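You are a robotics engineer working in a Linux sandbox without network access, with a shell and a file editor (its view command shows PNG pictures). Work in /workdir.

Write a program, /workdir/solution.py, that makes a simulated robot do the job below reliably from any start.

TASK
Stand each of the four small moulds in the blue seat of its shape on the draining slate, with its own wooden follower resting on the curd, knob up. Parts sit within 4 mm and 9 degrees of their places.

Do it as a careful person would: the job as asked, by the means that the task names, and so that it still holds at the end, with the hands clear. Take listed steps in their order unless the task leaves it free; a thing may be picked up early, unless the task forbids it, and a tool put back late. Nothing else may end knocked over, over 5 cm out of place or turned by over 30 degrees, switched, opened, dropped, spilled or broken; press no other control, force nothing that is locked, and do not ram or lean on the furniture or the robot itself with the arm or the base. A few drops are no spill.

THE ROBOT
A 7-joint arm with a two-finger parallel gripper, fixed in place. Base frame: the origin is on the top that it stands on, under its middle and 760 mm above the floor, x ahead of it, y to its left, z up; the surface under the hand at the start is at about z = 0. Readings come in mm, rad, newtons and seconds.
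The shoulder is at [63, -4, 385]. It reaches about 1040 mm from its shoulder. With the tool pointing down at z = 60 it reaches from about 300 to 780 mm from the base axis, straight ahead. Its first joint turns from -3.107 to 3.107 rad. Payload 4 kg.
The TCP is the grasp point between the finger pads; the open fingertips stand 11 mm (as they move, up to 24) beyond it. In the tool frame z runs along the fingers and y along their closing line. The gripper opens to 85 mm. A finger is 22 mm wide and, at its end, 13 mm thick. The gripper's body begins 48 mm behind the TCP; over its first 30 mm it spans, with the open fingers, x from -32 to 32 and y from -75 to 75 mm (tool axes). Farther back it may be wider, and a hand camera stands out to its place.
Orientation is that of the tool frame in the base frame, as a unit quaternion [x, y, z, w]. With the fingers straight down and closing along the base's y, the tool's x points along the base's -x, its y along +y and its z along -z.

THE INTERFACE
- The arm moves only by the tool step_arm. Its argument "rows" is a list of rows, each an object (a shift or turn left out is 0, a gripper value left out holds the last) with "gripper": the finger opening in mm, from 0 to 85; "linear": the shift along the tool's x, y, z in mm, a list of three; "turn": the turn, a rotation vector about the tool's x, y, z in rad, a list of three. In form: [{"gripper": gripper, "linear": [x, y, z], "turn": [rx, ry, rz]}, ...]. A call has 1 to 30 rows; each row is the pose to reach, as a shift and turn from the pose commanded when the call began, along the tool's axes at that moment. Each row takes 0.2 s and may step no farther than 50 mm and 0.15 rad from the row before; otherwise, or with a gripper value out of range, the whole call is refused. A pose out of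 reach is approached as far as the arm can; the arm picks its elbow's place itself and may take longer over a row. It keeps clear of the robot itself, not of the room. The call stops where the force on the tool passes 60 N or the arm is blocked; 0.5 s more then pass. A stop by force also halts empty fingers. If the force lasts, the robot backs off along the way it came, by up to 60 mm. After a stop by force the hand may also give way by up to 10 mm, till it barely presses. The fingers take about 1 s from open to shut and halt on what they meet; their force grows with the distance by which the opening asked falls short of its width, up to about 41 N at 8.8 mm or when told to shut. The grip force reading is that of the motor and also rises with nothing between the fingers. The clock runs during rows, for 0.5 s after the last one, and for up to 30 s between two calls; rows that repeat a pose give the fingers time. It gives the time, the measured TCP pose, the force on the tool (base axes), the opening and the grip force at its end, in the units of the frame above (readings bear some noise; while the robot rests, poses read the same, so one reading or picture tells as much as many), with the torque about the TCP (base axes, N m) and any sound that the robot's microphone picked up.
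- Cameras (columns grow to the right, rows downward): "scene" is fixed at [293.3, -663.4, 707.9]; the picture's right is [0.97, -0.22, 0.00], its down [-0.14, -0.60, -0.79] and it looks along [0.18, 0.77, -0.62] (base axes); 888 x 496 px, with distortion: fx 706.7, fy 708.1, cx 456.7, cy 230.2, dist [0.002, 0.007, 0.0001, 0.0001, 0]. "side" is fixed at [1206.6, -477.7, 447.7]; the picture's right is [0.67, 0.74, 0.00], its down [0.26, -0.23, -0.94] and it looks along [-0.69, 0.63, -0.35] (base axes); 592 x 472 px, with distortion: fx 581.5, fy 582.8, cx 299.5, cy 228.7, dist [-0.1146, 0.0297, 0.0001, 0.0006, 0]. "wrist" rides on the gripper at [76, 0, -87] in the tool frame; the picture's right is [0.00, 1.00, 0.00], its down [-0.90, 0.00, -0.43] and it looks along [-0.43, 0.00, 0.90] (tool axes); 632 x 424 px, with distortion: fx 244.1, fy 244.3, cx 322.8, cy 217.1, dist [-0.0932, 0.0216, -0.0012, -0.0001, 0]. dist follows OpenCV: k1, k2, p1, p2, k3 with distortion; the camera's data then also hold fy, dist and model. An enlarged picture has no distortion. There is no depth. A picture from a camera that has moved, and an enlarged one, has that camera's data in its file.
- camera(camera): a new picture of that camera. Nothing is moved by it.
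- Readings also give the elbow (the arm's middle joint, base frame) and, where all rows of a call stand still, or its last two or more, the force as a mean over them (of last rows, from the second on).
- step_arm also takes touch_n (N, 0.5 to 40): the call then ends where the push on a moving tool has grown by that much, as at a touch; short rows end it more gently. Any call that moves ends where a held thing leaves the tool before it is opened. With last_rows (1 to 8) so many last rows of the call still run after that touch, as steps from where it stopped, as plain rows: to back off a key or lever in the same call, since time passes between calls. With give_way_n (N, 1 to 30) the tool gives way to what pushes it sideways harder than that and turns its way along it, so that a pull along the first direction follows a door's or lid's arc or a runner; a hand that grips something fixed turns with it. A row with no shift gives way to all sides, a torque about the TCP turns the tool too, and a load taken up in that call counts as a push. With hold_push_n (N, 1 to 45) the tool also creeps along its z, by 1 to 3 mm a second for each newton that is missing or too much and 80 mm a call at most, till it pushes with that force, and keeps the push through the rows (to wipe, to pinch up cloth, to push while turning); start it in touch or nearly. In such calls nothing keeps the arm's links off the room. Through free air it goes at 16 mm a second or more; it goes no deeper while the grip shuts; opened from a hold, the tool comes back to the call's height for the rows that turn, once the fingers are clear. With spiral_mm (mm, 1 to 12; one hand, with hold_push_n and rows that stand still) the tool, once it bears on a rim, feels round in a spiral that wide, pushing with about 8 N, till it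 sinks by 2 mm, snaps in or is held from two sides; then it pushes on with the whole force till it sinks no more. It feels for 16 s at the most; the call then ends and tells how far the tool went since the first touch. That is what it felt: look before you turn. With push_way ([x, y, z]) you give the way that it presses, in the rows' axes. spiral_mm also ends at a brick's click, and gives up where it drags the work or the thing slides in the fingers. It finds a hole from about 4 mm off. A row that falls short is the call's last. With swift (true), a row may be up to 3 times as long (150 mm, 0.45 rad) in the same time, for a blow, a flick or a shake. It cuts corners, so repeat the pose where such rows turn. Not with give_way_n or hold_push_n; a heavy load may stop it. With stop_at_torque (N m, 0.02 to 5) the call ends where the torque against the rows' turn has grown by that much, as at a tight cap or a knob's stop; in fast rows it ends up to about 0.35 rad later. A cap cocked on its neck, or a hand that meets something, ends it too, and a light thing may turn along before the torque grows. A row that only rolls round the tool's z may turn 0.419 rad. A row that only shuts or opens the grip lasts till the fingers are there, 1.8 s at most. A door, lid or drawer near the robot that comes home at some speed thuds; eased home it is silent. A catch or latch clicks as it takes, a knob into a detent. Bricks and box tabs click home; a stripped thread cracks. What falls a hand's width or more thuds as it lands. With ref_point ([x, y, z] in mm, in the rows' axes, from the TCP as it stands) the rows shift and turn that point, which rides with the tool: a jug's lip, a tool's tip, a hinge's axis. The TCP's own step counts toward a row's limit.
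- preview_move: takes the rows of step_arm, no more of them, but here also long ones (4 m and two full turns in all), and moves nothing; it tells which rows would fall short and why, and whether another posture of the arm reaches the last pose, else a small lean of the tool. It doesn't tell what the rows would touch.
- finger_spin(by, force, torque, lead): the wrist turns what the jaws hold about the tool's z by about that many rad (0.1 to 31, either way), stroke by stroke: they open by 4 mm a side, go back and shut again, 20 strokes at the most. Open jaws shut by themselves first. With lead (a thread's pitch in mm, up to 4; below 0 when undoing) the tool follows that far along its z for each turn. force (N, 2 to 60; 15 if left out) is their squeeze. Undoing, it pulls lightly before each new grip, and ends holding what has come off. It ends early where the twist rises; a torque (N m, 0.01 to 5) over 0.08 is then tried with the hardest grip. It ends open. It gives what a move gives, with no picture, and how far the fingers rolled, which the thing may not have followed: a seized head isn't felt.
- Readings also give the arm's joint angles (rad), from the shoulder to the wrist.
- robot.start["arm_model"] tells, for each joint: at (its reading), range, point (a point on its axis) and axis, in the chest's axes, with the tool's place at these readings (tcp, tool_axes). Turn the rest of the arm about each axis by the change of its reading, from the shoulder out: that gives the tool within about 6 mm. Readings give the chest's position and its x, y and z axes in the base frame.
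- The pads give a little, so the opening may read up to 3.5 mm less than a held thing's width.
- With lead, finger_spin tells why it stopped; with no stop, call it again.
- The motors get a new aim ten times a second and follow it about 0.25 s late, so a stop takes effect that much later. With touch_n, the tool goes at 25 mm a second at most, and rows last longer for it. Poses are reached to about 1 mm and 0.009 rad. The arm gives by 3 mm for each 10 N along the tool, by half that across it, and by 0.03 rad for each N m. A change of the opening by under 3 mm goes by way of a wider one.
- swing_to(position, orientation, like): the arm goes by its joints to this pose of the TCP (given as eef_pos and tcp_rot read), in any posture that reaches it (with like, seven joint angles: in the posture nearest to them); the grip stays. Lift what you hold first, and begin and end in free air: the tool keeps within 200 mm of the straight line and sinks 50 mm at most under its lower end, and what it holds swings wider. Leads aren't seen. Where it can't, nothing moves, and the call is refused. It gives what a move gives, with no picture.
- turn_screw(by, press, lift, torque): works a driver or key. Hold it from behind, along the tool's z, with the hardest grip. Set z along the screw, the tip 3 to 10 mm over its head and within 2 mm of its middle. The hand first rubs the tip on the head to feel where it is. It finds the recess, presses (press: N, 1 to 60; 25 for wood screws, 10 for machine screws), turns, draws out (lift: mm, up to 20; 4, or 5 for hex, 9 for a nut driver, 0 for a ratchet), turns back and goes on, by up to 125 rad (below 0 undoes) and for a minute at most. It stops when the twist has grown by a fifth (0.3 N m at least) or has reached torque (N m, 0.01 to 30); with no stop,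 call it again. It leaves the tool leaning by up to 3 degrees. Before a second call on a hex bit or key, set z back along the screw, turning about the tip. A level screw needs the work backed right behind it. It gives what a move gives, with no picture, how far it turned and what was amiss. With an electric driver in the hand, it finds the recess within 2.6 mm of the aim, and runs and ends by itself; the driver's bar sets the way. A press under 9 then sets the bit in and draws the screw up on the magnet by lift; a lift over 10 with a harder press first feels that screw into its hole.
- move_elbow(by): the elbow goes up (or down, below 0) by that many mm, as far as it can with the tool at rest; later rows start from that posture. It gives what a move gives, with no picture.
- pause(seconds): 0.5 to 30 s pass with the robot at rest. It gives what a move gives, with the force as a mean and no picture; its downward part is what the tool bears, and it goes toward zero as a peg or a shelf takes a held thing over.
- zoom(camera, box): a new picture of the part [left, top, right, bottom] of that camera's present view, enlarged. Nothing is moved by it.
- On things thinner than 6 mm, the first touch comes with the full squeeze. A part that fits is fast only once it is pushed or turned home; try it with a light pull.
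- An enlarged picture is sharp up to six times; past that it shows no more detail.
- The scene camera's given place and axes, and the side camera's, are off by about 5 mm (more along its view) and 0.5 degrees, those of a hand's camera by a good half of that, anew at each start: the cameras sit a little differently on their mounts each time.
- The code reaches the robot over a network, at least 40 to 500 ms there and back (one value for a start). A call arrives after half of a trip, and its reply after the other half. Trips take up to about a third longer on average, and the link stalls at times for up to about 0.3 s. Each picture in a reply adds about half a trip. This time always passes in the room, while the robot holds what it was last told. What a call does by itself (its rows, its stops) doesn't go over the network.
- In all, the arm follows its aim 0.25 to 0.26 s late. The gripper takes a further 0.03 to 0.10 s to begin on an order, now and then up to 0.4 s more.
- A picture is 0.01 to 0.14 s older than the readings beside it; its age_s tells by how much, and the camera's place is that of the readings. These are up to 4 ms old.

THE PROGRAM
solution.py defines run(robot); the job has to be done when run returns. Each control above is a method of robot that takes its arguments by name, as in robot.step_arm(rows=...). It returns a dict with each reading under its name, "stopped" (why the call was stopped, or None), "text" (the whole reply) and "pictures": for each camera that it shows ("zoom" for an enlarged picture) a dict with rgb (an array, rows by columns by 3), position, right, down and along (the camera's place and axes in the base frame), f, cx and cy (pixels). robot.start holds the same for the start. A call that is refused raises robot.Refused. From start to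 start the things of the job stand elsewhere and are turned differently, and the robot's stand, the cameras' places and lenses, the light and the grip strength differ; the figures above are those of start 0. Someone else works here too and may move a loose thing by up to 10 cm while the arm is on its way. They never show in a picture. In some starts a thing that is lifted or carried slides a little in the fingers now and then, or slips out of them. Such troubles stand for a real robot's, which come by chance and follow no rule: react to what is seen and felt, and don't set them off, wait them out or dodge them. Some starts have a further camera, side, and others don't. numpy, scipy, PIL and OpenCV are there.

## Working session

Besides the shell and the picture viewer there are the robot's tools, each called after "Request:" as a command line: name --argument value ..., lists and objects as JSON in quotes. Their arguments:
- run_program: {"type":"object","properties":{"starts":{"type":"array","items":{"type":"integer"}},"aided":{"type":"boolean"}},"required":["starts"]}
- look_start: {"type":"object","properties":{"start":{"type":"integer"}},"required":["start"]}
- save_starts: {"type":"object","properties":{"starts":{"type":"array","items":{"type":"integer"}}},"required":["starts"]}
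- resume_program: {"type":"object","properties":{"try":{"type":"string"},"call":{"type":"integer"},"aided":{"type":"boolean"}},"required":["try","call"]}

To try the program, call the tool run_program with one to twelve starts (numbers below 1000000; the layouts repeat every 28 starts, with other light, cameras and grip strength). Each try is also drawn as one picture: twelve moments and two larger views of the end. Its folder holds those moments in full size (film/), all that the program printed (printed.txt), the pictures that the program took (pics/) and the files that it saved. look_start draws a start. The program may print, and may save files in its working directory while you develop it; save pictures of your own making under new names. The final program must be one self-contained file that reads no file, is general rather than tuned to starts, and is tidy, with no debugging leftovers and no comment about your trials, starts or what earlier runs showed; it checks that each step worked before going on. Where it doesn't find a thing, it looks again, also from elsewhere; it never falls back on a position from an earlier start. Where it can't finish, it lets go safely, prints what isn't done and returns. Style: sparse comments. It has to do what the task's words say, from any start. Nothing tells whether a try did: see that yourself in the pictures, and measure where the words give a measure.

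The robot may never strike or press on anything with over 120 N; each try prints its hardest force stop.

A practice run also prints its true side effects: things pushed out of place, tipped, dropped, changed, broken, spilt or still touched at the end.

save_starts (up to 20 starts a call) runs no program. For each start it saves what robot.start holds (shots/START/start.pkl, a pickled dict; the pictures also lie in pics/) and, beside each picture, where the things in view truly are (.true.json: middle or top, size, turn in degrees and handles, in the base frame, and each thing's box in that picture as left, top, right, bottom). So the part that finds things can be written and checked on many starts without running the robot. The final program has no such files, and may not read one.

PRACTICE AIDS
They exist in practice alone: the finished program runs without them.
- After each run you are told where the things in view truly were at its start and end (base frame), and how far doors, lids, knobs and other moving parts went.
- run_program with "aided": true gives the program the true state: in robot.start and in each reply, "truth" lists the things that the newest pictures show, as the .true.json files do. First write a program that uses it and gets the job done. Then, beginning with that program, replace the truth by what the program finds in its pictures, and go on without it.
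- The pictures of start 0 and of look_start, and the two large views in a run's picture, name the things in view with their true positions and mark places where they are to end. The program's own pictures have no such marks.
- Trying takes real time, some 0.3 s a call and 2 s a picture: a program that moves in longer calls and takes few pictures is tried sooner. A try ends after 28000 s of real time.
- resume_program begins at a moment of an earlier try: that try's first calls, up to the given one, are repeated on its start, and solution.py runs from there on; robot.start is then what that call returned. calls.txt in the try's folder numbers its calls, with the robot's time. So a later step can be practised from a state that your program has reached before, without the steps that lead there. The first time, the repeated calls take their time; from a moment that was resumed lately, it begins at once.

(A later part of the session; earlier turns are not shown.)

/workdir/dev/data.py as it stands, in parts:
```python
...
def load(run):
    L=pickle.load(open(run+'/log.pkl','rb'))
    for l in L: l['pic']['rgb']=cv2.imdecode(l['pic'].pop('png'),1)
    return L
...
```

```bash
cd /workdir && cat src/1_geometry.py && cat src/2_vision.py
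```

```text
"""Stand four cheese moulds in their seats on the slate and lay each one's follower on its curd.

Lengths are in mm, poses are 4x4 matrices in the base frame. A part's origin is the middle of its foot.
"""
import cv2
import numpy as np
from scipy.ndimage import maximum_filter
from scipy.spatial import ConvexHull
from scipy.spatial.transform import Rotation

UP = np.array([0.0, 0.0, 1.0])
inverse = np.linalg.inv
norm = np.linalg.norm


# Geometry

def unit(v):
    return v / np.maximum(norm(v, axis=-1, keepdims=True), 1e-12)


def wrap(angle):
    return (angle + np.pi) % (2 * np.pi) - np.pi


def turn(vector):
    return cv2.Rodrigues(np.array(vector, float))[0]


def turn_between(a, b):
    return Rotation.from_matrix(b[:3, :3] @ a[:3, :3].T).as_rotvec()


def pose(rotation, position):
    m = np.eye(4)
    m[:3, :3], m[:3, 3] = rotation, position
    return m


def upright(x, y, z, yaw):
    return pose(turn(yaw * UP), (x, y, z))


def shifted(m, by):
    return pose(m[:3, :3], m[:3, 3] + by)


def apply(m, points):
    return points @ m[:3, :3].T + m[:3, 3]


def yaw_of(m):
    return np.arctan2(m[1, 0] - m[0, 1], m[0, 0] + m[1, 1])


def tilt_of(m):
    return np.degrees(np.arccos(np.clip(m[2, 2], -1, 1)))


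def apart(a, b):
    return norm(a[:2, 3] - b[:2, 3])


def repeated(corner, times):
    z = np.array([complex(*p) for p in corner])
    z = np.concatenate([z * np.exp(2j * np.pi * k / times) for k in range(times)])
    return np.c_[z.real, z.imag]


def mirrored(half):
    return np.array(half + [(-x, y) for x, y in half[-2:0:-1]])


def ring(polygon, grow, z):
    along = unit(np.roll(polygon, -1, 0) - polygon)
    out = np.c_[along[:, 1], -along[:, 0]]
    before = np.roll(out, 1, 0)
    mitre = (out + before) / (1 + (out * before).sum(1))[:, None]
    return np.c_[polygon + grow * mitre, np.full(len(polygon), z)]


def loft(polygon, profile):
    return np.array([ring(polygon, grow, z) for grow, z in profile])


def box(low, high):
    (x0, y0, z0), (x1, y1, z1) = np.minimum(low, high), np.maximum(low, high)
    return loft(np.array([(x0, y0), (x1, y0), (x1, y1), (x0, y1)], float), [(0, z0), (0, z1)])


class Solid:
    """A body made of lofts (stacks of rings). A hollow loft ends inside itself, on a floor whose edge shows."""

    def __init__(self, lofts, hollow=False, capped=True, spacing=2.0):
        edges, triangles = [], []
        for rings in lofts:
            ahead = np.roll(rings, -1, 1)
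            n = rings.shape[1]
            sides = unit(np.cross((ahead - rings)[:-1], rings[1:] - rings[:-1]))
            faces = [np.tile(-UP, (n, 1)), *sides, np.tile(-UP if hollow else UP, (n, 1))]
            for k in range(len(rings)):
                edges += zip(rings[k], ahead[k], faces[k + 1], faces[k])
            for k in range(len(rings) - 1):
                edges += zip(rings[k], rings[k + 1], np.roll(sides[k], 1, 0), sides[k])
                triangles += [*zip(rings[k], ahead[k], ahead[k + 1]), *zip(rings[k], ahead[k + 1], rings[k + 1])]
            if capped:
                triangles += zip(ahead[0], rings[0], [rings[0].mean(0)] * n)
                triangles += zip(rings[-1], ahead[-1], [rings[-1].mean(0)] * n)
        self.triangles = np.array(triangles)
        self.vertices = np.concatenate([rings.reshape(-1, 3) for rings in lofts])
        self.middle = (self.vertices.min(0) + self.vertices.max(0)) / 2
        self.planes = np.unique(ConvexHull(self.vertices).equations.round(3), axis=0)
        a, b, left, right = map(np.array, zip(*edges))
        length = norm(b - a, axis=1)
        counts = np.maximum(1, np.round(length / spacing)).astype(int)
        edge = np.repeat(np.arange(len(a)), counts)
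        share = np.concatenate([(np.arange(c) + 0.5) / c for c in counts])[:, None]
        self.points = a[edge] * (1 - share) + b[edge] * share
        self.tangents, self.lengths = unit(b - a)[edge], (length / counts)[edge]
        self.left, self.right = left[edge], right[edge]

    def contour(self, where, eye, screens=None):
        """The outline seen from the eye: points, outward directions across the line of sight, lengths."""
        sight = (eye - where[:3, 3]) @ where[:3, :3] - self.points
        front = np.einsum('ij,ij->i', sight, self.left) > 0
        keep = front != (np.einsum('ij,ij->i', sight, self.right) > 0)
        points = apply(where, self.points[keep])
        tangents = self.tangents[keep] @ where[:3, :3].T * np.where(front[keep], 1, -1)[:, None]
        across = np.cross(tangents, unit(eye - points))
        lengths, across = self.lengths[keep] * norm(across, axis=1), unit(across)
        triangles = apply(where, self.triangles)
        if screens is not None:
            triangles = np.concatenate([triangles, screens])
        seen = ~hidden(points + 0.05 * across, eye, triangles)
        return points[seen], across[seen], lengths[seen]

    def distance(self, where, points):
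        local = (points - where[:3, 3]) @ where[:3, :3]
        return (local @ self.planes[:, :3].T + self.planes[:, 3]).max(1).min()


def hidden(points, eye, triangles):
    a, b, c = (triangles - eye).transpose(1, 0, 2)
    bc = np.cross(b, c)
    volume = np.einsum('ij,ij->i', a, bc)
    facing = volume < -1e-3
    a, b, c, scale = a[facing], b[facing], c[facing], volume[facing, None]
    u, v, w = ((points - eye) @ (side / scale).T for side in (bc[facing], np.cross(c, a), np.cross(a, b)))
    return ((u > 0) & (v > 0) & (w > 0) & (u + v + w > 1.003)).any(1)


# The things of the job

OUTLINES = {
    'heart': mirrored([(0, -30.7), (6.9, -26.8), (23.9, -4.9), (28.4, 5.1), (27.9, 15.1), (21.9, 23.0),
                       (14.0, 25.6), (7.1, 23.6), (0, 19.1)]),
    'round': repeated([(27.9, 0)], 20),
    'triangle': repeated([(9.5, 24.4), (3.8, 29.2), (-3.8, 29.2), (-9.5, 24.4)], 3),
    'square': repeated([(25.4, 17.5), (23.1, 23.1), (17.5, 25.4)], 4),
}
SYMMETRY = {'heart': 1, 'round': 20, 'triangle': 3, 'square': 4}
SEAT_PLACE = {'heart': -118.5, 'round': -39.5, 'triangle': 39.5, 'square': 118.5}
SLATE_TOP, SEAT_TOP, MOULD_TOP, CURD, KNOB_RADIUS = 13.0, 23.0, 48.0, 32.5, 9.0
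MOULD_PROFILE = [(0, 0), (0, 47.7), (-0.8, MOULD_TOP), (-2.9, 45.7), (-2.9, CURD)]
SEAT_PROFILE = [(5.6, 13.3), (5.6, 22.5), (4.4, SEAT_TOP), (1.1, 19.8), (1.1, 13.3)]
PLATE_PROFILE = [(-4.1, 0.3), (-4.1, 8.7)]
KNOB = loft(repeated([(KNOB_RADIUS + 0.1, 0)], 16), [(-1.0, 8.7), (0, 22), (0, 35), (-2.4, 39)])

SOLIDS = {}
for _shape, _outline in OUTLINES.items():
    SOLIDS[_shape, 'mould'] = Solid([loft(_outline, MOULD_PROFILE)], hollow=True)
    SOLIDS[_shape, 'follower'] = Solid([loft(_outline, PLATE_PROFILE), KNOB])
SEATS = Solid([loft(OUTLINES[s] + (u, 0), SEAT_PROFILE) for s, u in SEAT_PLACE.items()], hollow=True, capped=False)
SLATE = Solid([box((-160, -44, 0), (160, 44, SEAT_TOP))])


# Vision

def fingertip(opening):
    """How far the fingertips stand beyond the TCP."""
    return np.sqrt(57.15 ** 2 - (opening / 2 - 5.5) ** 2) - 33.0


def hand_boxes(opening):
    half, tip = opening / 2, fingertip(opening)
    boxes = [((-32, -75, -80), (32, 75, -48))]
    for side in (-1, 1):
        boxes += [((-11.5, side * half, tip - 38), (11.5, side * (half + 14), tip)),
                  ((-18, side * (half + 1), tip - 75), (18, side * (half + 33), tip - 38))]
    return boxes


def hand_triangles(tool, opening):
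    return apply(tool, Solid([box(*b) for b in hand_boxes(opening)], spacing=100).triangles)


def blur(image, sigma):
    return cv2.GaussianBlur(image, (0, 0), sigma)


class View:
    """A picture in log colours, with its camera and with what is known to stand in front of the scene."""

    def __init__(self, picture, mount_error=np.zeros(6), screens=np.zeros((0, 3, 3))):
        self.picture, self.screens = picture, screens
        self.image = np.log(picture['rgb'].astype(np.float32) + 20)
        self.focal = np.array([picture['f'], picture.get('fy', picture['f'])])
        self.centre = np.array([picture['cx'], picture['cy']])
        self.dist = np.array(picture.get('dist', np.zeros(5)), float)
        self.remount(mount_error)

    def remount(self, error):
        axes = np.array([self.picture[k] for k in ('right', 'down', 'along')], float).T
        self.eye, self.axes = self.picture['position'] + axes @ error[:3], axes @ turn(error[3:])

    def project(self, points):
        local = (points - self.eye) @ self.axes
        x, y = (np.clip(local[..., k] / np.maximum(local[..., 2], 1e-3), -3, 3) for k in (0, 1))
        k1, k2, p1, p2, k3 = self.dist
        r = x * x + y * y
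        gain = 1 + r * (k1 + r * (k2 + r * k3))
        bent = [x * gain + 2 * p1 * x * y + p2 * (r + 2 * x * x), y * gain + p1 * (r + 2 * y * y) + 2 * p2 * x * y]
        return np.stack(bent, -1) * self.focal + self.centre

    def frames(self, points, margin=2):
        pixel = self.project(points)
        return ((pixel > margin) & (pixel < np.array(self.image.shape[1::-1]) - 1 - margin)).all(-1)

    def shows(self, points):
        return self.frames(points) & ~hidden(points, self.eye, self.screens)

    def sample(self, points):
        pixel = self.project(points).astype(np.float32)
        return cv2.remap(self.image, pixel[..., 0], pixel[..., 1], cv2.INTER_LINEAR, borderMode=cv2.BORDER_REPLICATE)

    def grain(self, point):
        """Millimetres to a pixel at the point."""
        return (point - self.eye) @ self.axes[:, 2] / self.focal[0]

    def plan(self, z, step):
        """The plane at this height, as far as the arm reaches and the picture shows: points, colours, what is seen."""
        span = np.arange(-1.3, 1.3, step / (self.eye[2] - z)) * (self.eye[2] - z)
        points = np.stack(np.broadcast_arrays(self.eye[0] + span, self.eye[1] + span[:, None], z), -1)
        seen = self.frames(points) & (norm(points[..., :2], axis=-1) < 1100)
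        seen[seen] = self.shows(points[seen])
        x, y, w, h = cv2.boundingRect(seen.astype(np.uint8))
        crop = np.s_[y:y + max(h, 2), x:x + max(w, 2)]
        return points[crop], self.sample(points[crop]), seen[crop]


class Patch:
    """The directions of the sharp edges round a point, for sliding outlines over."""

    def __init__(self, view, centre, radius, step, slack):
        self.view, self.centre, self.step = view, centre, max(step, 0.7 * view.grain(centre))
        self.ahead = unit(centre - view.eye)
        right = unit(np.cross(view.axes[:, 1], self.ahead))
        self.axes = np.array([right, np.cross(self.ahead, right)])
        self.half = int(radius / self.step)
        span = np.arange(-self.half, self.half + 1) * self.step
        grid = centre + span[:, None] * self.axes[0] + span[:, None, None] * self.axes[1]
        colours = view.sample(grid)
        sharp = blur(colours, 0.8) - 0.6 * blur(colours, 2.5)
        slope = np.gradient(sharp, axis=1) + 1j * np.gradient(sharp, axis=0)
        doubled = (slope * slope).sum(2)
        size = np.abs(doubled)
        field = doubled / (size + max(4 * np.median(size), 0.008 ** 2)) * view.frames(grid)
        self.field = blur(np.dstack([field.real, field.imag]).astype(np.float32), max(slack / self.step, 0.3))

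    def match(self, solid, where, reach=0.0, level=True):
        """The best score (1 for sharp edges all round) of the body within reach of this pose, and its pose there."""
        eye = self.view.eye
        points, across, lengths = solid.contour(where, eye)
        rays = (points - eye) * (norm(self.centre - eye) / ((points - eye) @ self.ahead))[:, None]
        n = int(reach / self.step)
        cells = np.round(rays @ self.axes.T / self.step).astype(int) + self.half - n
        keep = ((cells >= 0) & (cells <= 2 * (self.half - n))).all(1) & self.view.shows(points)
        if not keep.any():
            return 0.0, where
        doubled = unit(across[keep] @ self.axes.T) @ (1, 1j)
        doubled = doubled * doubled * lengths[keep] / max(lengths[keep].sum(), 0.7 * lengths.sum())
        windows = np.lib.stride_tricks.sliding_window_view(self.field, (2 * n + 1, 2 * n + 1), axis=(0, 1))
        scores = np.tensordot(np.c_[doubled.real, doubled.imag].astype(np.float32),
                              windows[cells[keep, 1], cells[keep, 0]], 2)
        row, column = np.unravel_index(scores.argmax(), scores.shape)
        shift = (np.array([column, row]) - n) * self.step @ self.axes
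        if level:
            shift = shift - self.ahead * shift[2] / self.ahead[2]
        return float(scores.max()), shifted(where, shift)


def edge_offsets(view, solid, where, reach):
    """For points of the outline: how far outward the picture's edge lies, and how much that is to be trusted."""
    points, across, lengths = solid.contour(where, view.eye, view.screens)
    keep = view.frames(points, 4)
    points, across, lengths = points[keep], across[keep], lengths[keep]
    if len(points) < 10:
        return points, across, np.zeros(len(points)), np.zeros(len(points))
    fine = max(0.2, 0.7 * view.grain(points.mean(0)), reach / 12)
    reach, step = max(reach, 2.5 * fine), 0.7 * fine
    count = int(reach / step) + 10
    s = np.arange(-count, count + 1) * step
    along = unit(np.cross(across, points - view.eye))[:, None]
    lines = points[:, None] + s[:, None] * across[:, None]
    profile = sum(view.sample(lines + k * along) for k in (-0.7, 0, 0.7)) / 3
    narrow, wide = (cv2.GaussianBlur(profile, (0, 1), k * fine / step, sigmaY=0.01) for k in (1, 4))
    strength = norm(np.gradient(narrow - 0.7 * wide, axis=1), axis=2)
    peak = (strength >= np.roll(strength, 1, 1)) & (strength > np.roll(strength, -1, 1)) & (np.abs(s) <= reach)
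    best = np.argmax(peak * strength * np.exp(-(s / reach) ** 2), 1).clip(1, len(s) - 2)
    rows = np.arange(len(points))
    a, b, c = (strength[rows, best + k] for k in (-1, 0, 1))
    offsets = s[best] + step * np.clip(0.5 * (a - c) / np.minimum(a - 2 * b + c, -1e-9), -1, 1)
    trust = lengths * peak[rows, best] * b / (b + 0.5 * np.median(b) + 1e-6) / (1 + (offsets / (0.35 * reach)) ** 2)
    return points, across, offsets, trust


STANDING = (10, 10, 0.05, 0.02, 0.02, 10)
LOOSE = (10, 10, 10, 10, 10, 10)


def refine(solid, where, views, spread=STANDING, reaches=(3, 2, 1.4, 1, 0.8), axes=np.eye(3)):
    """Fits the pose to the edges. The spread says how far it may stray, in mm and degrees about the axes."""
    stiffness = np.diag(1 / (np.array(spread) * np.repeat([1, np.pi / 180], 3)) ** 2)
    strayed = np.zeros(6)
    for reach in reaches:
        pivot = apply(where, solid.middle)
        normal, pull = stiffness.copy(), -stiffness @ strayed
        for view in views:
            points, across, offsets, trust = edge_offsets(view, solid, where, reach)
            jacobian = np.c_[across @ axes, np.cross(points - pivot, across) @ axes]
            normal += jacobian.T @ (jacobian * trust[:, None])
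            pull += jacobian.T @ (trust * offsets)
        step = np.linalg.solve(normal, pull)
        strayed += step
        rotation = turn(axes @ step[3:])
        where = pose(rotation, pivot + axes @ step[:3] - rotation @ pivot) @ where
    return where


def agreement(view, solid, where):
    radius = norm(solid.vertices - solid.middle, axis=1).max() + 4
    return Patch(view, apply(where, solid.middle), radius, 0.5, 0.5).match(solid, where)[0]


def calibrate(views, slate):
    """The slate's pose and the hand camera's mounting error, from views of the seats from several sides."""
    spread = np.array([30, 30, 1.5, 0.002, 0.002, 0.2, 4, 4, 4, 0.008, 0.008, 0.008])
    stiffness, state = np.diag(1 / spread ** 2), np.zeros(12)
    where = slate
    for reach in (3, 2.5, 2, 1.5, 1.2, 1, 1):
        normal, pull = stiffness.copy(), -stiffness @ state
        for view in views:
            # Each view is fitted by itself first, so that the mounting error cannot pair wrong edges.
            score, own = Patch(view, apply(where, SEATS.middle), 170, 0.8, 1.0).match(SEATS, where, 4 * reach)
            own = refine(SEATS, own, [view], (10, 10, 5, 0.5, 0.5, 2), (2.5, 1.5, 1))
            points, across, offsets, trust = edge_offsets(view, SEATS, own, 1.0)
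            offsets = offsets + ((points - apply(where @ inverse(own), points)) * across).sum(1)
            jacobian = np.c_[across, np.cross(points - where[:3, 3], across),
                             -across @ view.axes, -np.cross(points - view.eye, across) @ view.axes]
            normal += jacobian.T @ (jacobian * trust[:, None])
            pull += jacobian.T @ (trust * offsets)
        state += np.linalg.solve(normal, pull)
        where = pose(turn(state[3:6]) @ slate[:3, :3], slate[:3, 3] + state[:3])
        for view in views:
            view.remount(state[6:])
        if reach <= 2:
            break
    return where, state[6:]


def find_slate(view):
    """The likeliest pose of the row of blue seats, and the share of it that shows."""
    step, half = 2.5, 66
    points, colours, seen = view.plan(20.0, step)
    blue = np.clip((colours[..., 2] - colours[..., 0] - 0.3) / 0.3, 0, 1) * seen
    if blue.sum() < 50:
        return 0.0, None
    x, y, w, h = cv2.boundingRect((blue > 0.5).astype(np.uint8))
    blue = blur(np.pad(blue[y:y + h, x:x + w], half + 20).astype(np.float32), 1.0)
    rings = [ring(OUTLINES[shape] + (u, 0), 3.3, 0) for shape, u in SEAT_PLACE.items()]
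    best = 0.0, None
    for yaw in np.radians(np.arange(0, 360, 3)):
        drawing = np.zeros((2 * half + 1, 2 * half + 1), np.float32)
        corners = [np.round(16 * (apply(upright(0, 0, 0, yaw), r)[:, :2] / step + half)).astype(np.int32) for r in rings]
        drawing = blur(cv2.polylines(drawing, corners, True, 1.0, 2, shift=4), 1.0)
        kernel = drawing - blur(drawing, 5.0)
        _, score, _, (column, row) = cv2.minMaxLoc(cv2.matchTemplate(blue, kernel / (kernel * drawing).sum(), cv2.TM_CCORR))
        if score > best[0]:
            best = score, upright(*(points[0, 0, :2] + step * np.array([x + column - 20, y + row - 20])), 0, yaw)
    return best


def blobs(view, kind, count=10):
    """Places where the colours hint at a pale mould or at a dark follower."""
    step = 3.0
    points, colours, seen = view.plan(32.0 if kind == 'mould' else 15.0, step)
    paleness, light = colours[..., 2] - colours[..., 0], colours.mean(2)
    if kind == 'mould':
        hint, usable = np.minimum(paleness, 0) + 0.4 * light, seen & (paleness < 0.25)
    else:
        hint, usable = -light, seen & (paleness < -0.12)
    weight = usable.astype(np.float32)
    near, far = (blur(hint * weight, s / step) / (blur(weight, s / step) + 1e-4) for s in (12, 35))
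    contrast = (near - far) * blur(weight, 10 / step) ** 2 * seen
    peaks = (contrast == maximum_filter(contrast, 9)) & (contrast > 0.04)
    return points[peaks][np.argsort(-contrast[peaks])[:count]]


def identify(view, names, place, reach):
    """The best upright fits of the named parts near the place, as (score, name, pose), best first."""
    patch = Patch(view, place + 22 * UP, reach + 48, 1.0, 1.0)
    fits = []
    for name in names:
        solid, turns = SOLIDS[name], SYMMETRY[name[0]]
        yaws = np.linspace(0, 2 * np.pi / turns, max(1, 36 // turns), endpoint=False)
        tries = sorted((patch.match(solid, upright(*place, yaw), reach) for yaw in yaws), key=lambda t: -t[0])
        fits += [(score, name, where) for score, where in tries[:2]]
    best = max(score for score, _, _ in fits)
    fits = [(name, refine(SOLIDS[name], where, [view])) for score, name, where in fits if score > max(0.65 * best, 0.1)]
    return sorted(((agreement(view, SOLIDS[name], where), name, where) for name, where in fits), key=lambda f: -f[0])
```

```bash
cd /workdir && cat src/3_arm.py && cat dev/collect.py && cat dev/data.py && cat dev/t_slate.py && ls -la . dev runs
```

```text
# The arm

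SHOULDER = np.array([60.0, 0.0, 385.0])
WRIST_TO_TCP = 309.0
DOWNWARD = np.diag([1.0, -1.0, -1.0])


def tool_rotation(heading, lean, roll=0.0):
    """Fingers down with the camera towards the heading; a lean swings the fingers that way."""
    return turn(heading * UP) @ DOWNWARD @ turn((0, lean, 0)) @ turn((roll, 0, 0))


def tool_angles(tool):
    minus_heading, lean, roll = Rotation.from_matrix(DOWNWARD @ tool[:3, :3]).as_euler('ZYX')
    return -minus_heading, lean, roll


def bearing(point):
    return np.arctan2(point[1] - SHOULDER[1], point[0] - SHOULDER[0])


def polar(tool):
    """Radius, bearing, height, heading from that bearing, lean and roll."""
    heading, lean, roll = tool_angles(tool)
    p = tool[:3, 3]
    return np.array([norm((p - SHOULDER)[:2]), bearing(p), p[2], wrap(heading - bearing(p)), lean, roll])


def from_polar(radius, angle, height, twist, lean, roll=0.0):
    place = (SHOULDER[0] + radius * np.cos(angle), SHOULDER[1] + radius * np.sin(angle), height)
    return pose(tool_rotation(angle + twist, lean, roll), place)


def stretch(tool):
    return norm(tool[:3, 3] - WRIST_TO_TCP * tool[:3, 2] - SHOULDER)


def sweep(start, goal, pace):
    """Poses from start to goal round the shoulder, eased at both ends."""
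    coarse = np.array([from_polar(*p) for p in np.linspace(start, goal, 7)])
    length = norm(np.diff(coarse[:, :3, 3], axis=0), axis=1).max() * 6
    angle = max(norm(turn_between(a, b)) for a, b in zip(coarse, coarse[1:])) * 6
    count = int(max(length / pace, angle / 0.13)) + 1
    steps = np.ones(count) if count < 2 else np.r_[0.5, np.ones(count), 0.6, 0.25]
    return [from_polar(*(start + (goal - start) * s)) for s in np.cumsum(steps) / steps.sum()]


class Arm:
    def __init__(self, robot):
        self.robot = robot
        self.reading = robot.start
        self.aim = self.tool
        self.lens = robot.start['pictures']['wrist']
        axes = np.array([self.lens[k] for k in ('right', 'down', 'along')]).T
        self.camera_in_tool = inverse(self.tool) @ pose(axes, self.lens['position'])
        self.mount_error = np.zeros(6)

    @property
    def tool(self):
        return pose(Rotation.from_quat(self.reading['tcp_rot']).as_matrix(), self.reading['eef_pos'])

    @property
    def opening(self):
        return self.reading['grip_width']

    def follow(self, poses, opening=None, **options):
        """Runs through the poses; gives the reason if the arm was stopped."""
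        for first in range(0, len(poses), 30):
            chunk, rows = poses[first:first + 30], []
            for target in chunk:
                step = inverse(self.aim) @ target
                rows.append({'linear': step[:3, 3].tolist(), 'turn': turn_between(np.eye(4), step).tolist()})
                if opening is not None:
                    rows[-1]['gripper'] = float(np.clip(opening, 0, 85))
            self.reading = self.robot.step_arm(rows=rows, **options)
            miss = self.tool[:3, 3] - chunk[-1][:3, 3]
            twist = turn_between(chunk[-1], self.tool)
            if self.reading['stopped'] or norm(miss) > 6 or norm(twist) > 0.04:
                self.aim = self.tool
                return self.reading['stopped'] or 'fell short'
            # The tool wanders a little round its aim, so a reading only nudges the estimate of it.
            self.aim = pose(turn(0.4 * twist) @ chunk[-1][:3, :3], chunk[-1][:3, 3] + 0.3 * miss)
        return None

    def here(self):
        now = polar(self.aim)
        last_joint = self.reading['joint angles'][6]
        if abs(now[3]) > 2.6 and now[3] * last_joint < 0:
            now[3] += 2 * np.pi * np.sign(last_joint)
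        return now

    def line(self, goal, pace=20.0, **options):
        shift, twist = goal[:3, 3] - self.aim[:3, 3], turn_between(self.aim, goal)
        count = int(max(norm(shift) / pace, norm(twist) / 0.1)) + 1
        shares = np.arange(1, count + 1) / count
        return self.follow([pose(turn(s * twist) @ self.aim[:3, :3], self.aim[:3, 3] + s * shift) for s in shares],
                           **options)

    def travel(self, goal, height, pace=40.0, **options):
        """Up to the height, across, and down to the goal."""
        start, end = self.here(), polar(goal)
        stops = [start, start.copy(), end.copy(), end]
        stops[1][2], stops[2][2] = max(height, start[2]), max(height, end[2])
        poses = [p for a, b in zip(stops, stops[1:]) if np.abs(a - b).max() > 1e-6 for p in sweep(a, b, pace)]
        return self.follow(poses + [goal], **options)

    def swing(self, goal):
        """To the goal by the joints, with the elbow up and the wrist unwound."""
        _, angle, _, twist, _, _ = polar(goal)
        self.reading = self.robot.swing_to(position=goal[:3, 3].tolist(),
                                           orientation=Rotation.from_matrix(goal[:3, :3]).as_quat().tolist(),
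                                           like=[float(angle), 0.5, 0.0, 1.5, 0.0, 0.8, float(twist)])
        self.aim = self.tool

    def grip(self, opening):
        self.reading = self.robot.step_arm(rows=[{'gripper': float(np.clip(opening, 0, 85))}])

    def viewpoint(self, point, distance, heading, lean, slant=0.0):
        """The tool pose that has the camera this far from the point, slanted off the vertical towards the heading."""
        rotation = tool_rotation(heading, lean)
        way = np.array([np.cos(heading) * np.sin(slant), np.sin(heading) * np.sin(slant), np.cos(slant)])
        return pose(rotation, point + distance * way - rotation @ self.camera_in_tool[:3, 3])

    def zoom(self, point, radius):
        camera = self.tool @ self.camera_in_tool
        right, down, along = camera[:3, :3].T
        whole = View({**self.lens, 'position': camera[:3, 3], 'right': right, 'down': down, 'along': along})
        pixels = whole.project(point + radius * np.array([right, -right, down, -down]))
        size = np.array(self.lens['rgb'].shape[1::-1])
        half = np.clip(np.ptp(pixels, axis=0) / 2, 36, size / 2)
        middle = np.clip((pixels.min(0) + pixels.max(0)) / 2, half, size - half)
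        corners = [int(v) for v in np.r_[middle - half, middle + half]]
        return self.robot.zoom(camera='wrist', box=corners)['pictures']['zoom']

    def photograph(self):
        return self.robot.camera(camera='wrist')['pictures']['wrist']


import pickle
def run(robot):
    a=Arm(robot); log=[]; T={}
    def note(r):
        for t in r.get('truth') or []: T[t['name']]=t
    note(robot.start)
    class Spy:
        def __getattr__(s,n):
            f=getattr(robot,n)
            def g(**k):
                r=f(**k); note(r); return r
            return g
    a.robot=Spy()
    def keep(tag,pic):
        p=dict(pic); p['png']=cv2.imencode('.png',p.pop('rgb'))[1]
        log.append(dict(tag=tag,pic=p,tool=a.tool,w=a.opening,T=dict(T)))
    def go(g,h,**k):
        r=a.travel(g,h,**k)
        if r: print('stopped',r,polar(g).round(2),a.reading['joint angles'])
    b=bearing(a.tool[:3,3]); a.line(shifted(a.tool,(360-a.tool[2,3])*UP),40)
    a.swing(from_polar(480,b,400,0,0.35))
    for k in sorted((-0.8,0,0.8),key=lambda k:k*np.sign(-b)):
        go(from_polar(480,k,400,0,0.35),300); keep('around',a.photograph())
    c=np.array([*T['draining slate']['centre'][:2],20.]); b=bearing(c)
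    for dist,tw,lean,sl,rad in ((330,0,0.44,0,170),(260,1.57,0.3,0.1,130),(260,-1.57,0.3,0.1,130),(300,-1.57,0.0,0.6,130)):
        go(a.viewpoint(c,dist,b+tw,lean,sl),150); keep('slate',a.zoom(c,rad))
    P={n:np.array(t['centre']) for n,t in T.items() if 'mould' in n or 'follower' in n}
    bs=[bearing(p) for p in P.values()]
    for r,db in ((680,0.6),(380,0.9)):
        for k in np.arange(min(bs)+0.1,max(bs)+db/2,db):
            pt=from_polar(r,k,20,0,0)[:3,3]
            go(a.viewpoint(pt,380,k,0.35,0.0),250); keep('survey',a.zoom(pt+20*unit(pt),200))
    rng=np.random.default_rng(int(abs(a.lens['position'][0])))
    for n,p in sorted(P.items(),key=lambda x:x[1][0]):
        p=np.array(T[n]['centre']); far=norm(p[:2])>720
        tw=rng.uniform(-1,1)*(0.3 if far else 2.2); lean=0.5 if far else rng.choice([0.1,0.26,0.4])
        if norm(p[:2])<450: tw=rng.choice([-1,1])*rng.uniform(1.3,2.2)
        go(a.viewpoint(p,200,bearing(p)+tw,lean,0.3-0.6*lean),130); keep(n,a.zoom(p,75))
    pickle.dump(log,open('log.pkl','wb'))
import pickle, glob, cv2, numpy as np, sys
sys.path.insert(0,'/workdir')
def load(run):
    L=pickle.load(open(run+'/log.pkl','rb'))
    for l in L: l['pic']['rgb']=cv2.imdecode(l['pic'].pop('png'),1)
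    return L
RUNS=sorted(p[:-8] for p in glob.glob('/workdir/runs/00[89]_*/log.pkl'))
def sheet(ims,cols,path,size=(474,316)):
    ims=[cv2.resize(i,size,interpolation=cv2.INTER_AREA) for i in ims]
    while len(ims)%cols: ims.append(np.zeros_like(ims[0]))
    cv2.imwrite(path,np.vstack([np.hstack(ims[i:i+cols]) for i in range(0,len(ims),cols)]))
from data import *
from solution import *
import time
cal={}
for r in RUNS:
    L=load(r); t=L[-1]['T']['draining slate']; tru=upright(*t['centre'][:2],0,np.radians(t['yaw']))
    err=lambda w: 'none' if w is None else '%.1f/%.1f'%(apart(w,tru),np.degrees(wrap(yaw_of(w)-yaw_of(tru))))
    out=[]; t0=time.time()
    for l in L[:4]:
        s,w=find_slate(View(l['pic'],screens=hand_triangles(l['tool'],l['w']))); out.append('%.2f %s'%(s,err(w)))
    t1=time.time()
    V=[View(l['pic'],screens=hand_triangles(l['tool'],l['w'])) for l in L if l['tag']=='slate']
    w=refine(SEATS,w,V[:1])
    w,m=calibrate(V,w); cal[r]=(w,m)
    print(r[-7:],out,'|',err(w),'z%.2f'%w[2,3],m[:3].round(1),np.degrees(m[3:]).round(2),[round(agreement(v,SEATS,w),2) for v in V],'%.1f %.1f'%(t1-t0,time.time()-t1))
pickle.dump(cal,open('/workdir/dev/cal.pkl','wb'))
.:
total 64
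drwxr-xr-x  8 agent agent  4096 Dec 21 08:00 .
drwxr-xr-x 22 root  root   4096 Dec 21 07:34 ..
drwxr-xr-x  2 agent agent  4096 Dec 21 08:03 dev
drwxr-xr-x  2 agent agent  4096 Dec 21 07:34 pics
drwxr-xr-x 21 agent agent  4096 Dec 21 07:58 runs
drwxr-xr-x 30 agent agent  4096 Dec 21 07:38 shots
-rw-r--r--  1 agent agent 26019 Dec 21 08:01 solution.py
drwxr-xr-x  2 agent agent  4096 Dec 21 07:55 src
drwxr-xr-x  3 agent agent  4096 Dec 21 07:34 start0

dev:
total 4376
drwxr-xr-x 2 agent agent   4096 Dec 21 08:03 .
drwxr-xr-x 8 agent agent   4096 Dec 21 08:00 ..
-rw-r--r-- 1 agent agent 702998 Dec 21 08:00 a.jpg
-rw-r--r-- 1 agent agent 463543 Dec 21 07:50 b.jpg
-rw-r--r-- 1 agent agent   2213 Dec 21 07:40 base0.py
-rw-r--r-- 1 agent agent     45 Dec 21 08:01 build.sh
-rw-r--r-- 1 agent agent   3337 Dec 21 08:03 cal.pkl
-rw-r--r-- 1 agent agent   1995 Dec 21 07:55 collect.py
-rw-r--r-- 1 agent agent    550 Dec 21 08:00 data.py
-rw-r--r-- 1 agent agent   6555 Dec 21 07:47 eng.py
-rw-r--r-- 1 agent agent 777514 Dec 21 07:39 m_scene_0.jpg
-rw-r--r-- 1 agent agent 745809 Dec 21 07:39 m_scene_12.jpg
-rw-r--r-- 1 agent agent 306057 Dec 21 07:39 m_scene_24.jpg
-rw-r--r-- 1 agent agent 571758 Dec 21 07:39 m_wrist_0.jpg
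-rw-r--r-- 1 agent agent 570024 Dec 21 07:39 m_wrist_12.jpg
-rw-r--r-- 1 agent agent 232672 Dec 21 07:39 m_wrist_24.jpg
-rw-r--r-- 1 agent agent   2603 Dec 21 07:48 model.pkl
-rw-r--r-- 1 agent agent   5103 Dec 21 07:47 modelfit.py
-rw-r--r-- 1 agent agent   1340 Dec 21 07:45 rect.py
-rw-r--r-- 1 agent agent    846 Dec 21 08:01 t_slate.py
-rw-r--r-- 1 agent agent    661 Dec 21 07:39 tab.py
-rw-r--r-- 1 agent agent  24886 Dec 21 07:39 tab.txt
-rw-r--r-- 1 agent agent    958 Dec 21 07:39 tab2.py

runs:
total 84
drwxr-xr-x 21 agent agent 4096 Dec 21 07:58 .
drwxr-xr-x  8 agent agent 4096 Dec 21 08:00 ..
drwxr-xr-x  3 agent agent 4096 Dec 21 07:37 002_start1
drwxr-xr-x  4 agent agent 4096 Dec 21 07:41 004_start4
drwxr-xr-x  4 agent agent 4096 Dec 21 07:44 005_start27
drwxr-xr-x  4 agent agent 4096 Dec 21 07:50 006_start0
drwxr-xr-x  4 agent agent 4096 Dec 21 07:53 007_start0
drwxr-xr-x  4 agent agent 4096 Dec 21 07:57 008_start21
drwxr-xr-x  4 agent agent 4096 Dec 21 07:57 008_start3
drwxr-xr-x  4 agent agent 4096 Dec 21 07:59 009_start28
drwxr-xr-x  4 agent agent 4096 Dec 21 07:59 009_start29
drwxr-xr-x  4 agent agent 4096 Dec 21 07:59 009_start33
drwxr-xr-x  4 agent agent 4096 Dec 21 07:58 009_start34
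drwxr-xr-x  4 agent agent 4096 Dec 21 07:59 009_start35
drwxr-xr-x  4 agent agent 4096 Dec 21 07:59 009_start37
drwxr-xr-x  4 agent agent 4096 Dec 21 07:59 009_start38
drwxr-xr-x  4 agent agent 4096 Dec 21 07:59 009_start40
drwxr-xr-x  4 agent agent 4096 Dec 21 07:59 009_start41
drwxr-xr-x  4 agent agent 4096 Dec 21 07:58 009_start44
drwxr-xr-x  4 agent agent 4096 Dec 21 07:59 009_start45
drwxr-xr-x  4 agent agent 4096 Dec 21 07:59 009_start50
```

View /workdir/start0/pics/000_scene.png

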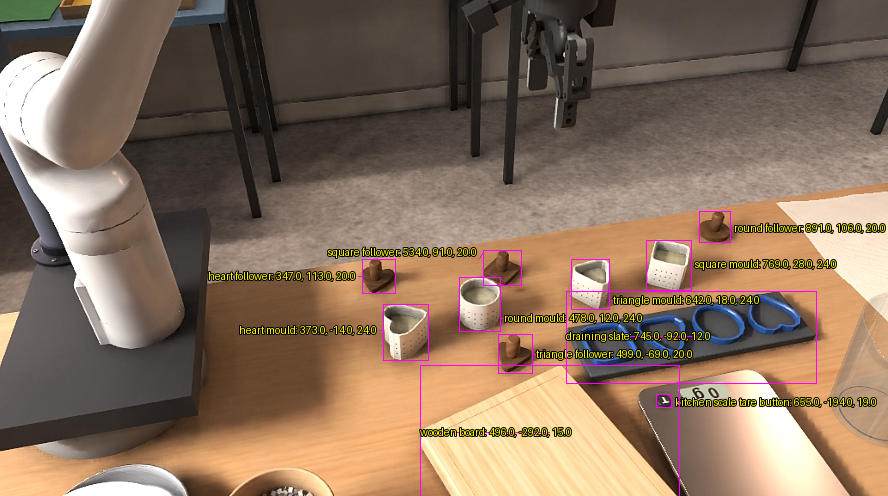

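```bash
cd /workdir && head -30 dev/tab.txt && python3 -c "
import json
d=json.load(open('shots/0/pics/000_scene.true.json'))
print(json.dumps(d)[:2500])"
```

```text
== 0 [543.0, -19.1, 347.1] [0.0, 1.0, 0.0, 0.0] ['scene', 'wrist', 'side'] [0.679, 0.782, 1.396, 1.48, -0.768, 1.513, -2.438] [-0.1, -0.2, 384.6]
   draining slate     [745.0, -92.0, 12.0] [320.0, 88.0, 23.0] 180.0 0 r=750
   heart follower     [347.0, 113.0, 20.0] [49.0, 48.0, 39.0] -21.0 0 r=364
   heart mould        [373.0, -14.0, 24.0] [57.0, 56.0, 48.0] 96.0 0 r=373
   round follower     [891.0, 106.0, 20.0] [48.0, 48.0, 39.0] 100.0 0 r=897
   round mould        [478.0, 12.0, 24.0] [56.0, 56.0, 48.0] 180.0 0 r=478
   square follower    [534.0, 91.0, 20.0] [43.0, 43.0, 39.0] 40.0 0 r=541
   square mould       [769.0, 28.0, 24.0] [51.0, 51.0, 48.0] -124.0 0 r=769
   triangle follower  [499.0, -69.0, 20.0] [46.0, 42.0, 39.0] 25.0 0 r=503
   triangle mould     [642.0, 18.0, 24.0] [55.0, 50.0, 48.0] 68.0 0 r=642
   others ['kitchen scale tare button', 'wooden board']
== 1 [215.2, 445.2, 274.5] [0.0, 1.0, 0.0, 0.0] ['scene', 'wrist', 'side'] [1.161, 0.517, -0.108, 1.62, 0.063, 1.009, 1.854] [-0.2, 0.0, 384.9]
   heart follower     [461.0, 565.0, 20.0] [49.0, 48.0, 39.0] 167.0 0 r=729
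   heart mould        [485.0, 388.0, 24.0] [57.0, 56.0, 48.0] 164.0 0 r=621
   round follower     [594.0, 346.0, 20.0] [48.0, 48.0, 39.0] -155.0 0 r=687
   round mould        [396.0, 445.0, 24.0] [56.0, 56.0, 48.0] 130.0 0 r=595
   square follower    [361.0, 383.0, 20.0] [43.0, 43.0, 39.0] -46.0 0 r=526
   square mould       [759.0, 197.0, 24.0] [51.0, 51.0, 48.0] -140.0 0 r=784
   triangle follower  [340.0, 546.0, 20.0] [46.0, 42.0, 39.0] -56.0 0 r=643
   triangle mould     [546.0, 469.0, 24.0] [55.0, 50.0, 48.0] -50.0 0 r=719
   others ['paper cup of salt', 'wooden board', 'dough scraper', 'kitchen scale tare button', 'steel dish']
== 2 [539.9, 63.5, 291.4] [0.0, 1.0, 0.001, 0.001] ['scene', 'wrist', 'side'] [-0.461, 0.764, -1.068, 1.529, 0.691, 1.26, 2.438] [0.0, -0.1, 384.7]
   draining slate     [532.0, 186.0, 12.0] [320.0, 88.0, 23.0] 135.0 0 r=563
   heart follower     [479.0, 532.0, 20.0] [49.0, 48.0, 39.0] -2.0 0 r=715
   heart mould        [281.0, 538.0, 24.0] [57.0, 56.0, 48.0] -167.0 0 r=606
   round follower     [645.0, 367.0, 20.0] [48.0, 48.0, 39.0] 52.0 0 r=742
   round mould        [354.0, 437.0, 24.0] [56.0, 56.0, 48.0] -99.0 0 r=562
   square follower    [502.0, 388.0, 20.0] [43.0, 43.0, 39.0] 135.0 0 r=634
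   square mould       [562.0, 308.0, 24.0] [51.0, 51.0, 48.0] 104.0 0 r=640
   triangle follower  [709.0, 304.0, 20.0] [46.0, 42.0, 39.0] 13.0 0 r=771
{"time_s": 0.0, "things": [{"name": "heart mould", "centre": [373.0, -14.0, 24.0], "size": [57.0, 56.0, 48.0], "yaw": 96.0, "tilt": 0, "foot_top_z": [0.0, 48.0], "box": [383, 304, 428, 360]}, {"name": "heart follower", "centre": [347.0, 113.0, 20.0], "size": [49.0, 48.0, 39.0], "yaw": -21.0, "tilt": 0, "foot_top_z": [0.0, 39.0], "box": [362, 259, 395, 293]}, {"name": "round mould", "centre": [478.0, 12.0, 24.0], "size": [56.0, 56.0, 48.0], "yaw": 180.0, "tilt": 0, "foot_top_z": [0.0, 48.0], "box": [459, 277, 500, 331]}, {"name": "round follower", "centre": [891.0, 106.0, 20.0], "size": [48.0, 48.0, 39.0], "yaw": 100.0, "tilt": 0, "foot_top_z": [0.0, 39.0], "box": [699, 211, 730, 242]}, {"name": "triangle mould", "centre": [642.0, 18.0, 24.0], "size": [55.0, 50.0, 48.0], "yaw": 68.0, "tilt": 0, "foot_top_z": [0.0, 48.0], "box": [571, 259, 609, 309]}, {"name": "triangle follower", "centre": [499.0, -69.0, 20.0], "size": [46.0, 42.0, 39.0], "yaw": 25.0, "tilt": 0, "foot_top_z": [0.0, 39.0], "box": [498, 334, 532, 373]}, {"name": "square mould", "centre": [769.0, 28.0, 24.0], "size": [51.0, 51.0, 48.0], "yaw": -124.0, "tilt": 0, "foot_top_z": [0.0, 48.0], "box": [646, 240, 691, 290]}, {"name": "square follower", "centre": [534.0, 91.0, 20.0], "size": [43.0, 43.0, 39.0], "yaw": 40.0, "tilt": 0, "foot_top_z": [0.0, 39.0], "box": [483, 250, 521, 285]}, {"name": "kitchen scale tare button", "centre": [655.0, -194.0, 19.0], "handles": [[655.0, -194.0, 21.0]], "moves": "slides", "axis": [0.0, 0.0, -1.0], "now": -0.0, "shut_open": [0.0, 2.0], "box": [656, 394, 671, 407]}, {"name": "draining slate", "centre": [745.0, -92.0, 12.0], "size":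 [320.0, 88.0, 23.0], "yaw": 180.0, "tilt": 0, "foot_top_z": [0.0, 23.0], "box": [566, 291, 816, 383]}, {"name": "wooden board", "centre": [496.0, -292.0, 15.0], "size": [200.0, 300.0, 30.0], "yaw": -164.0, "tilt": 0, "foot_top_z": [0.0, 30.0], "box": [420, 365, 679, 499]}]}
```

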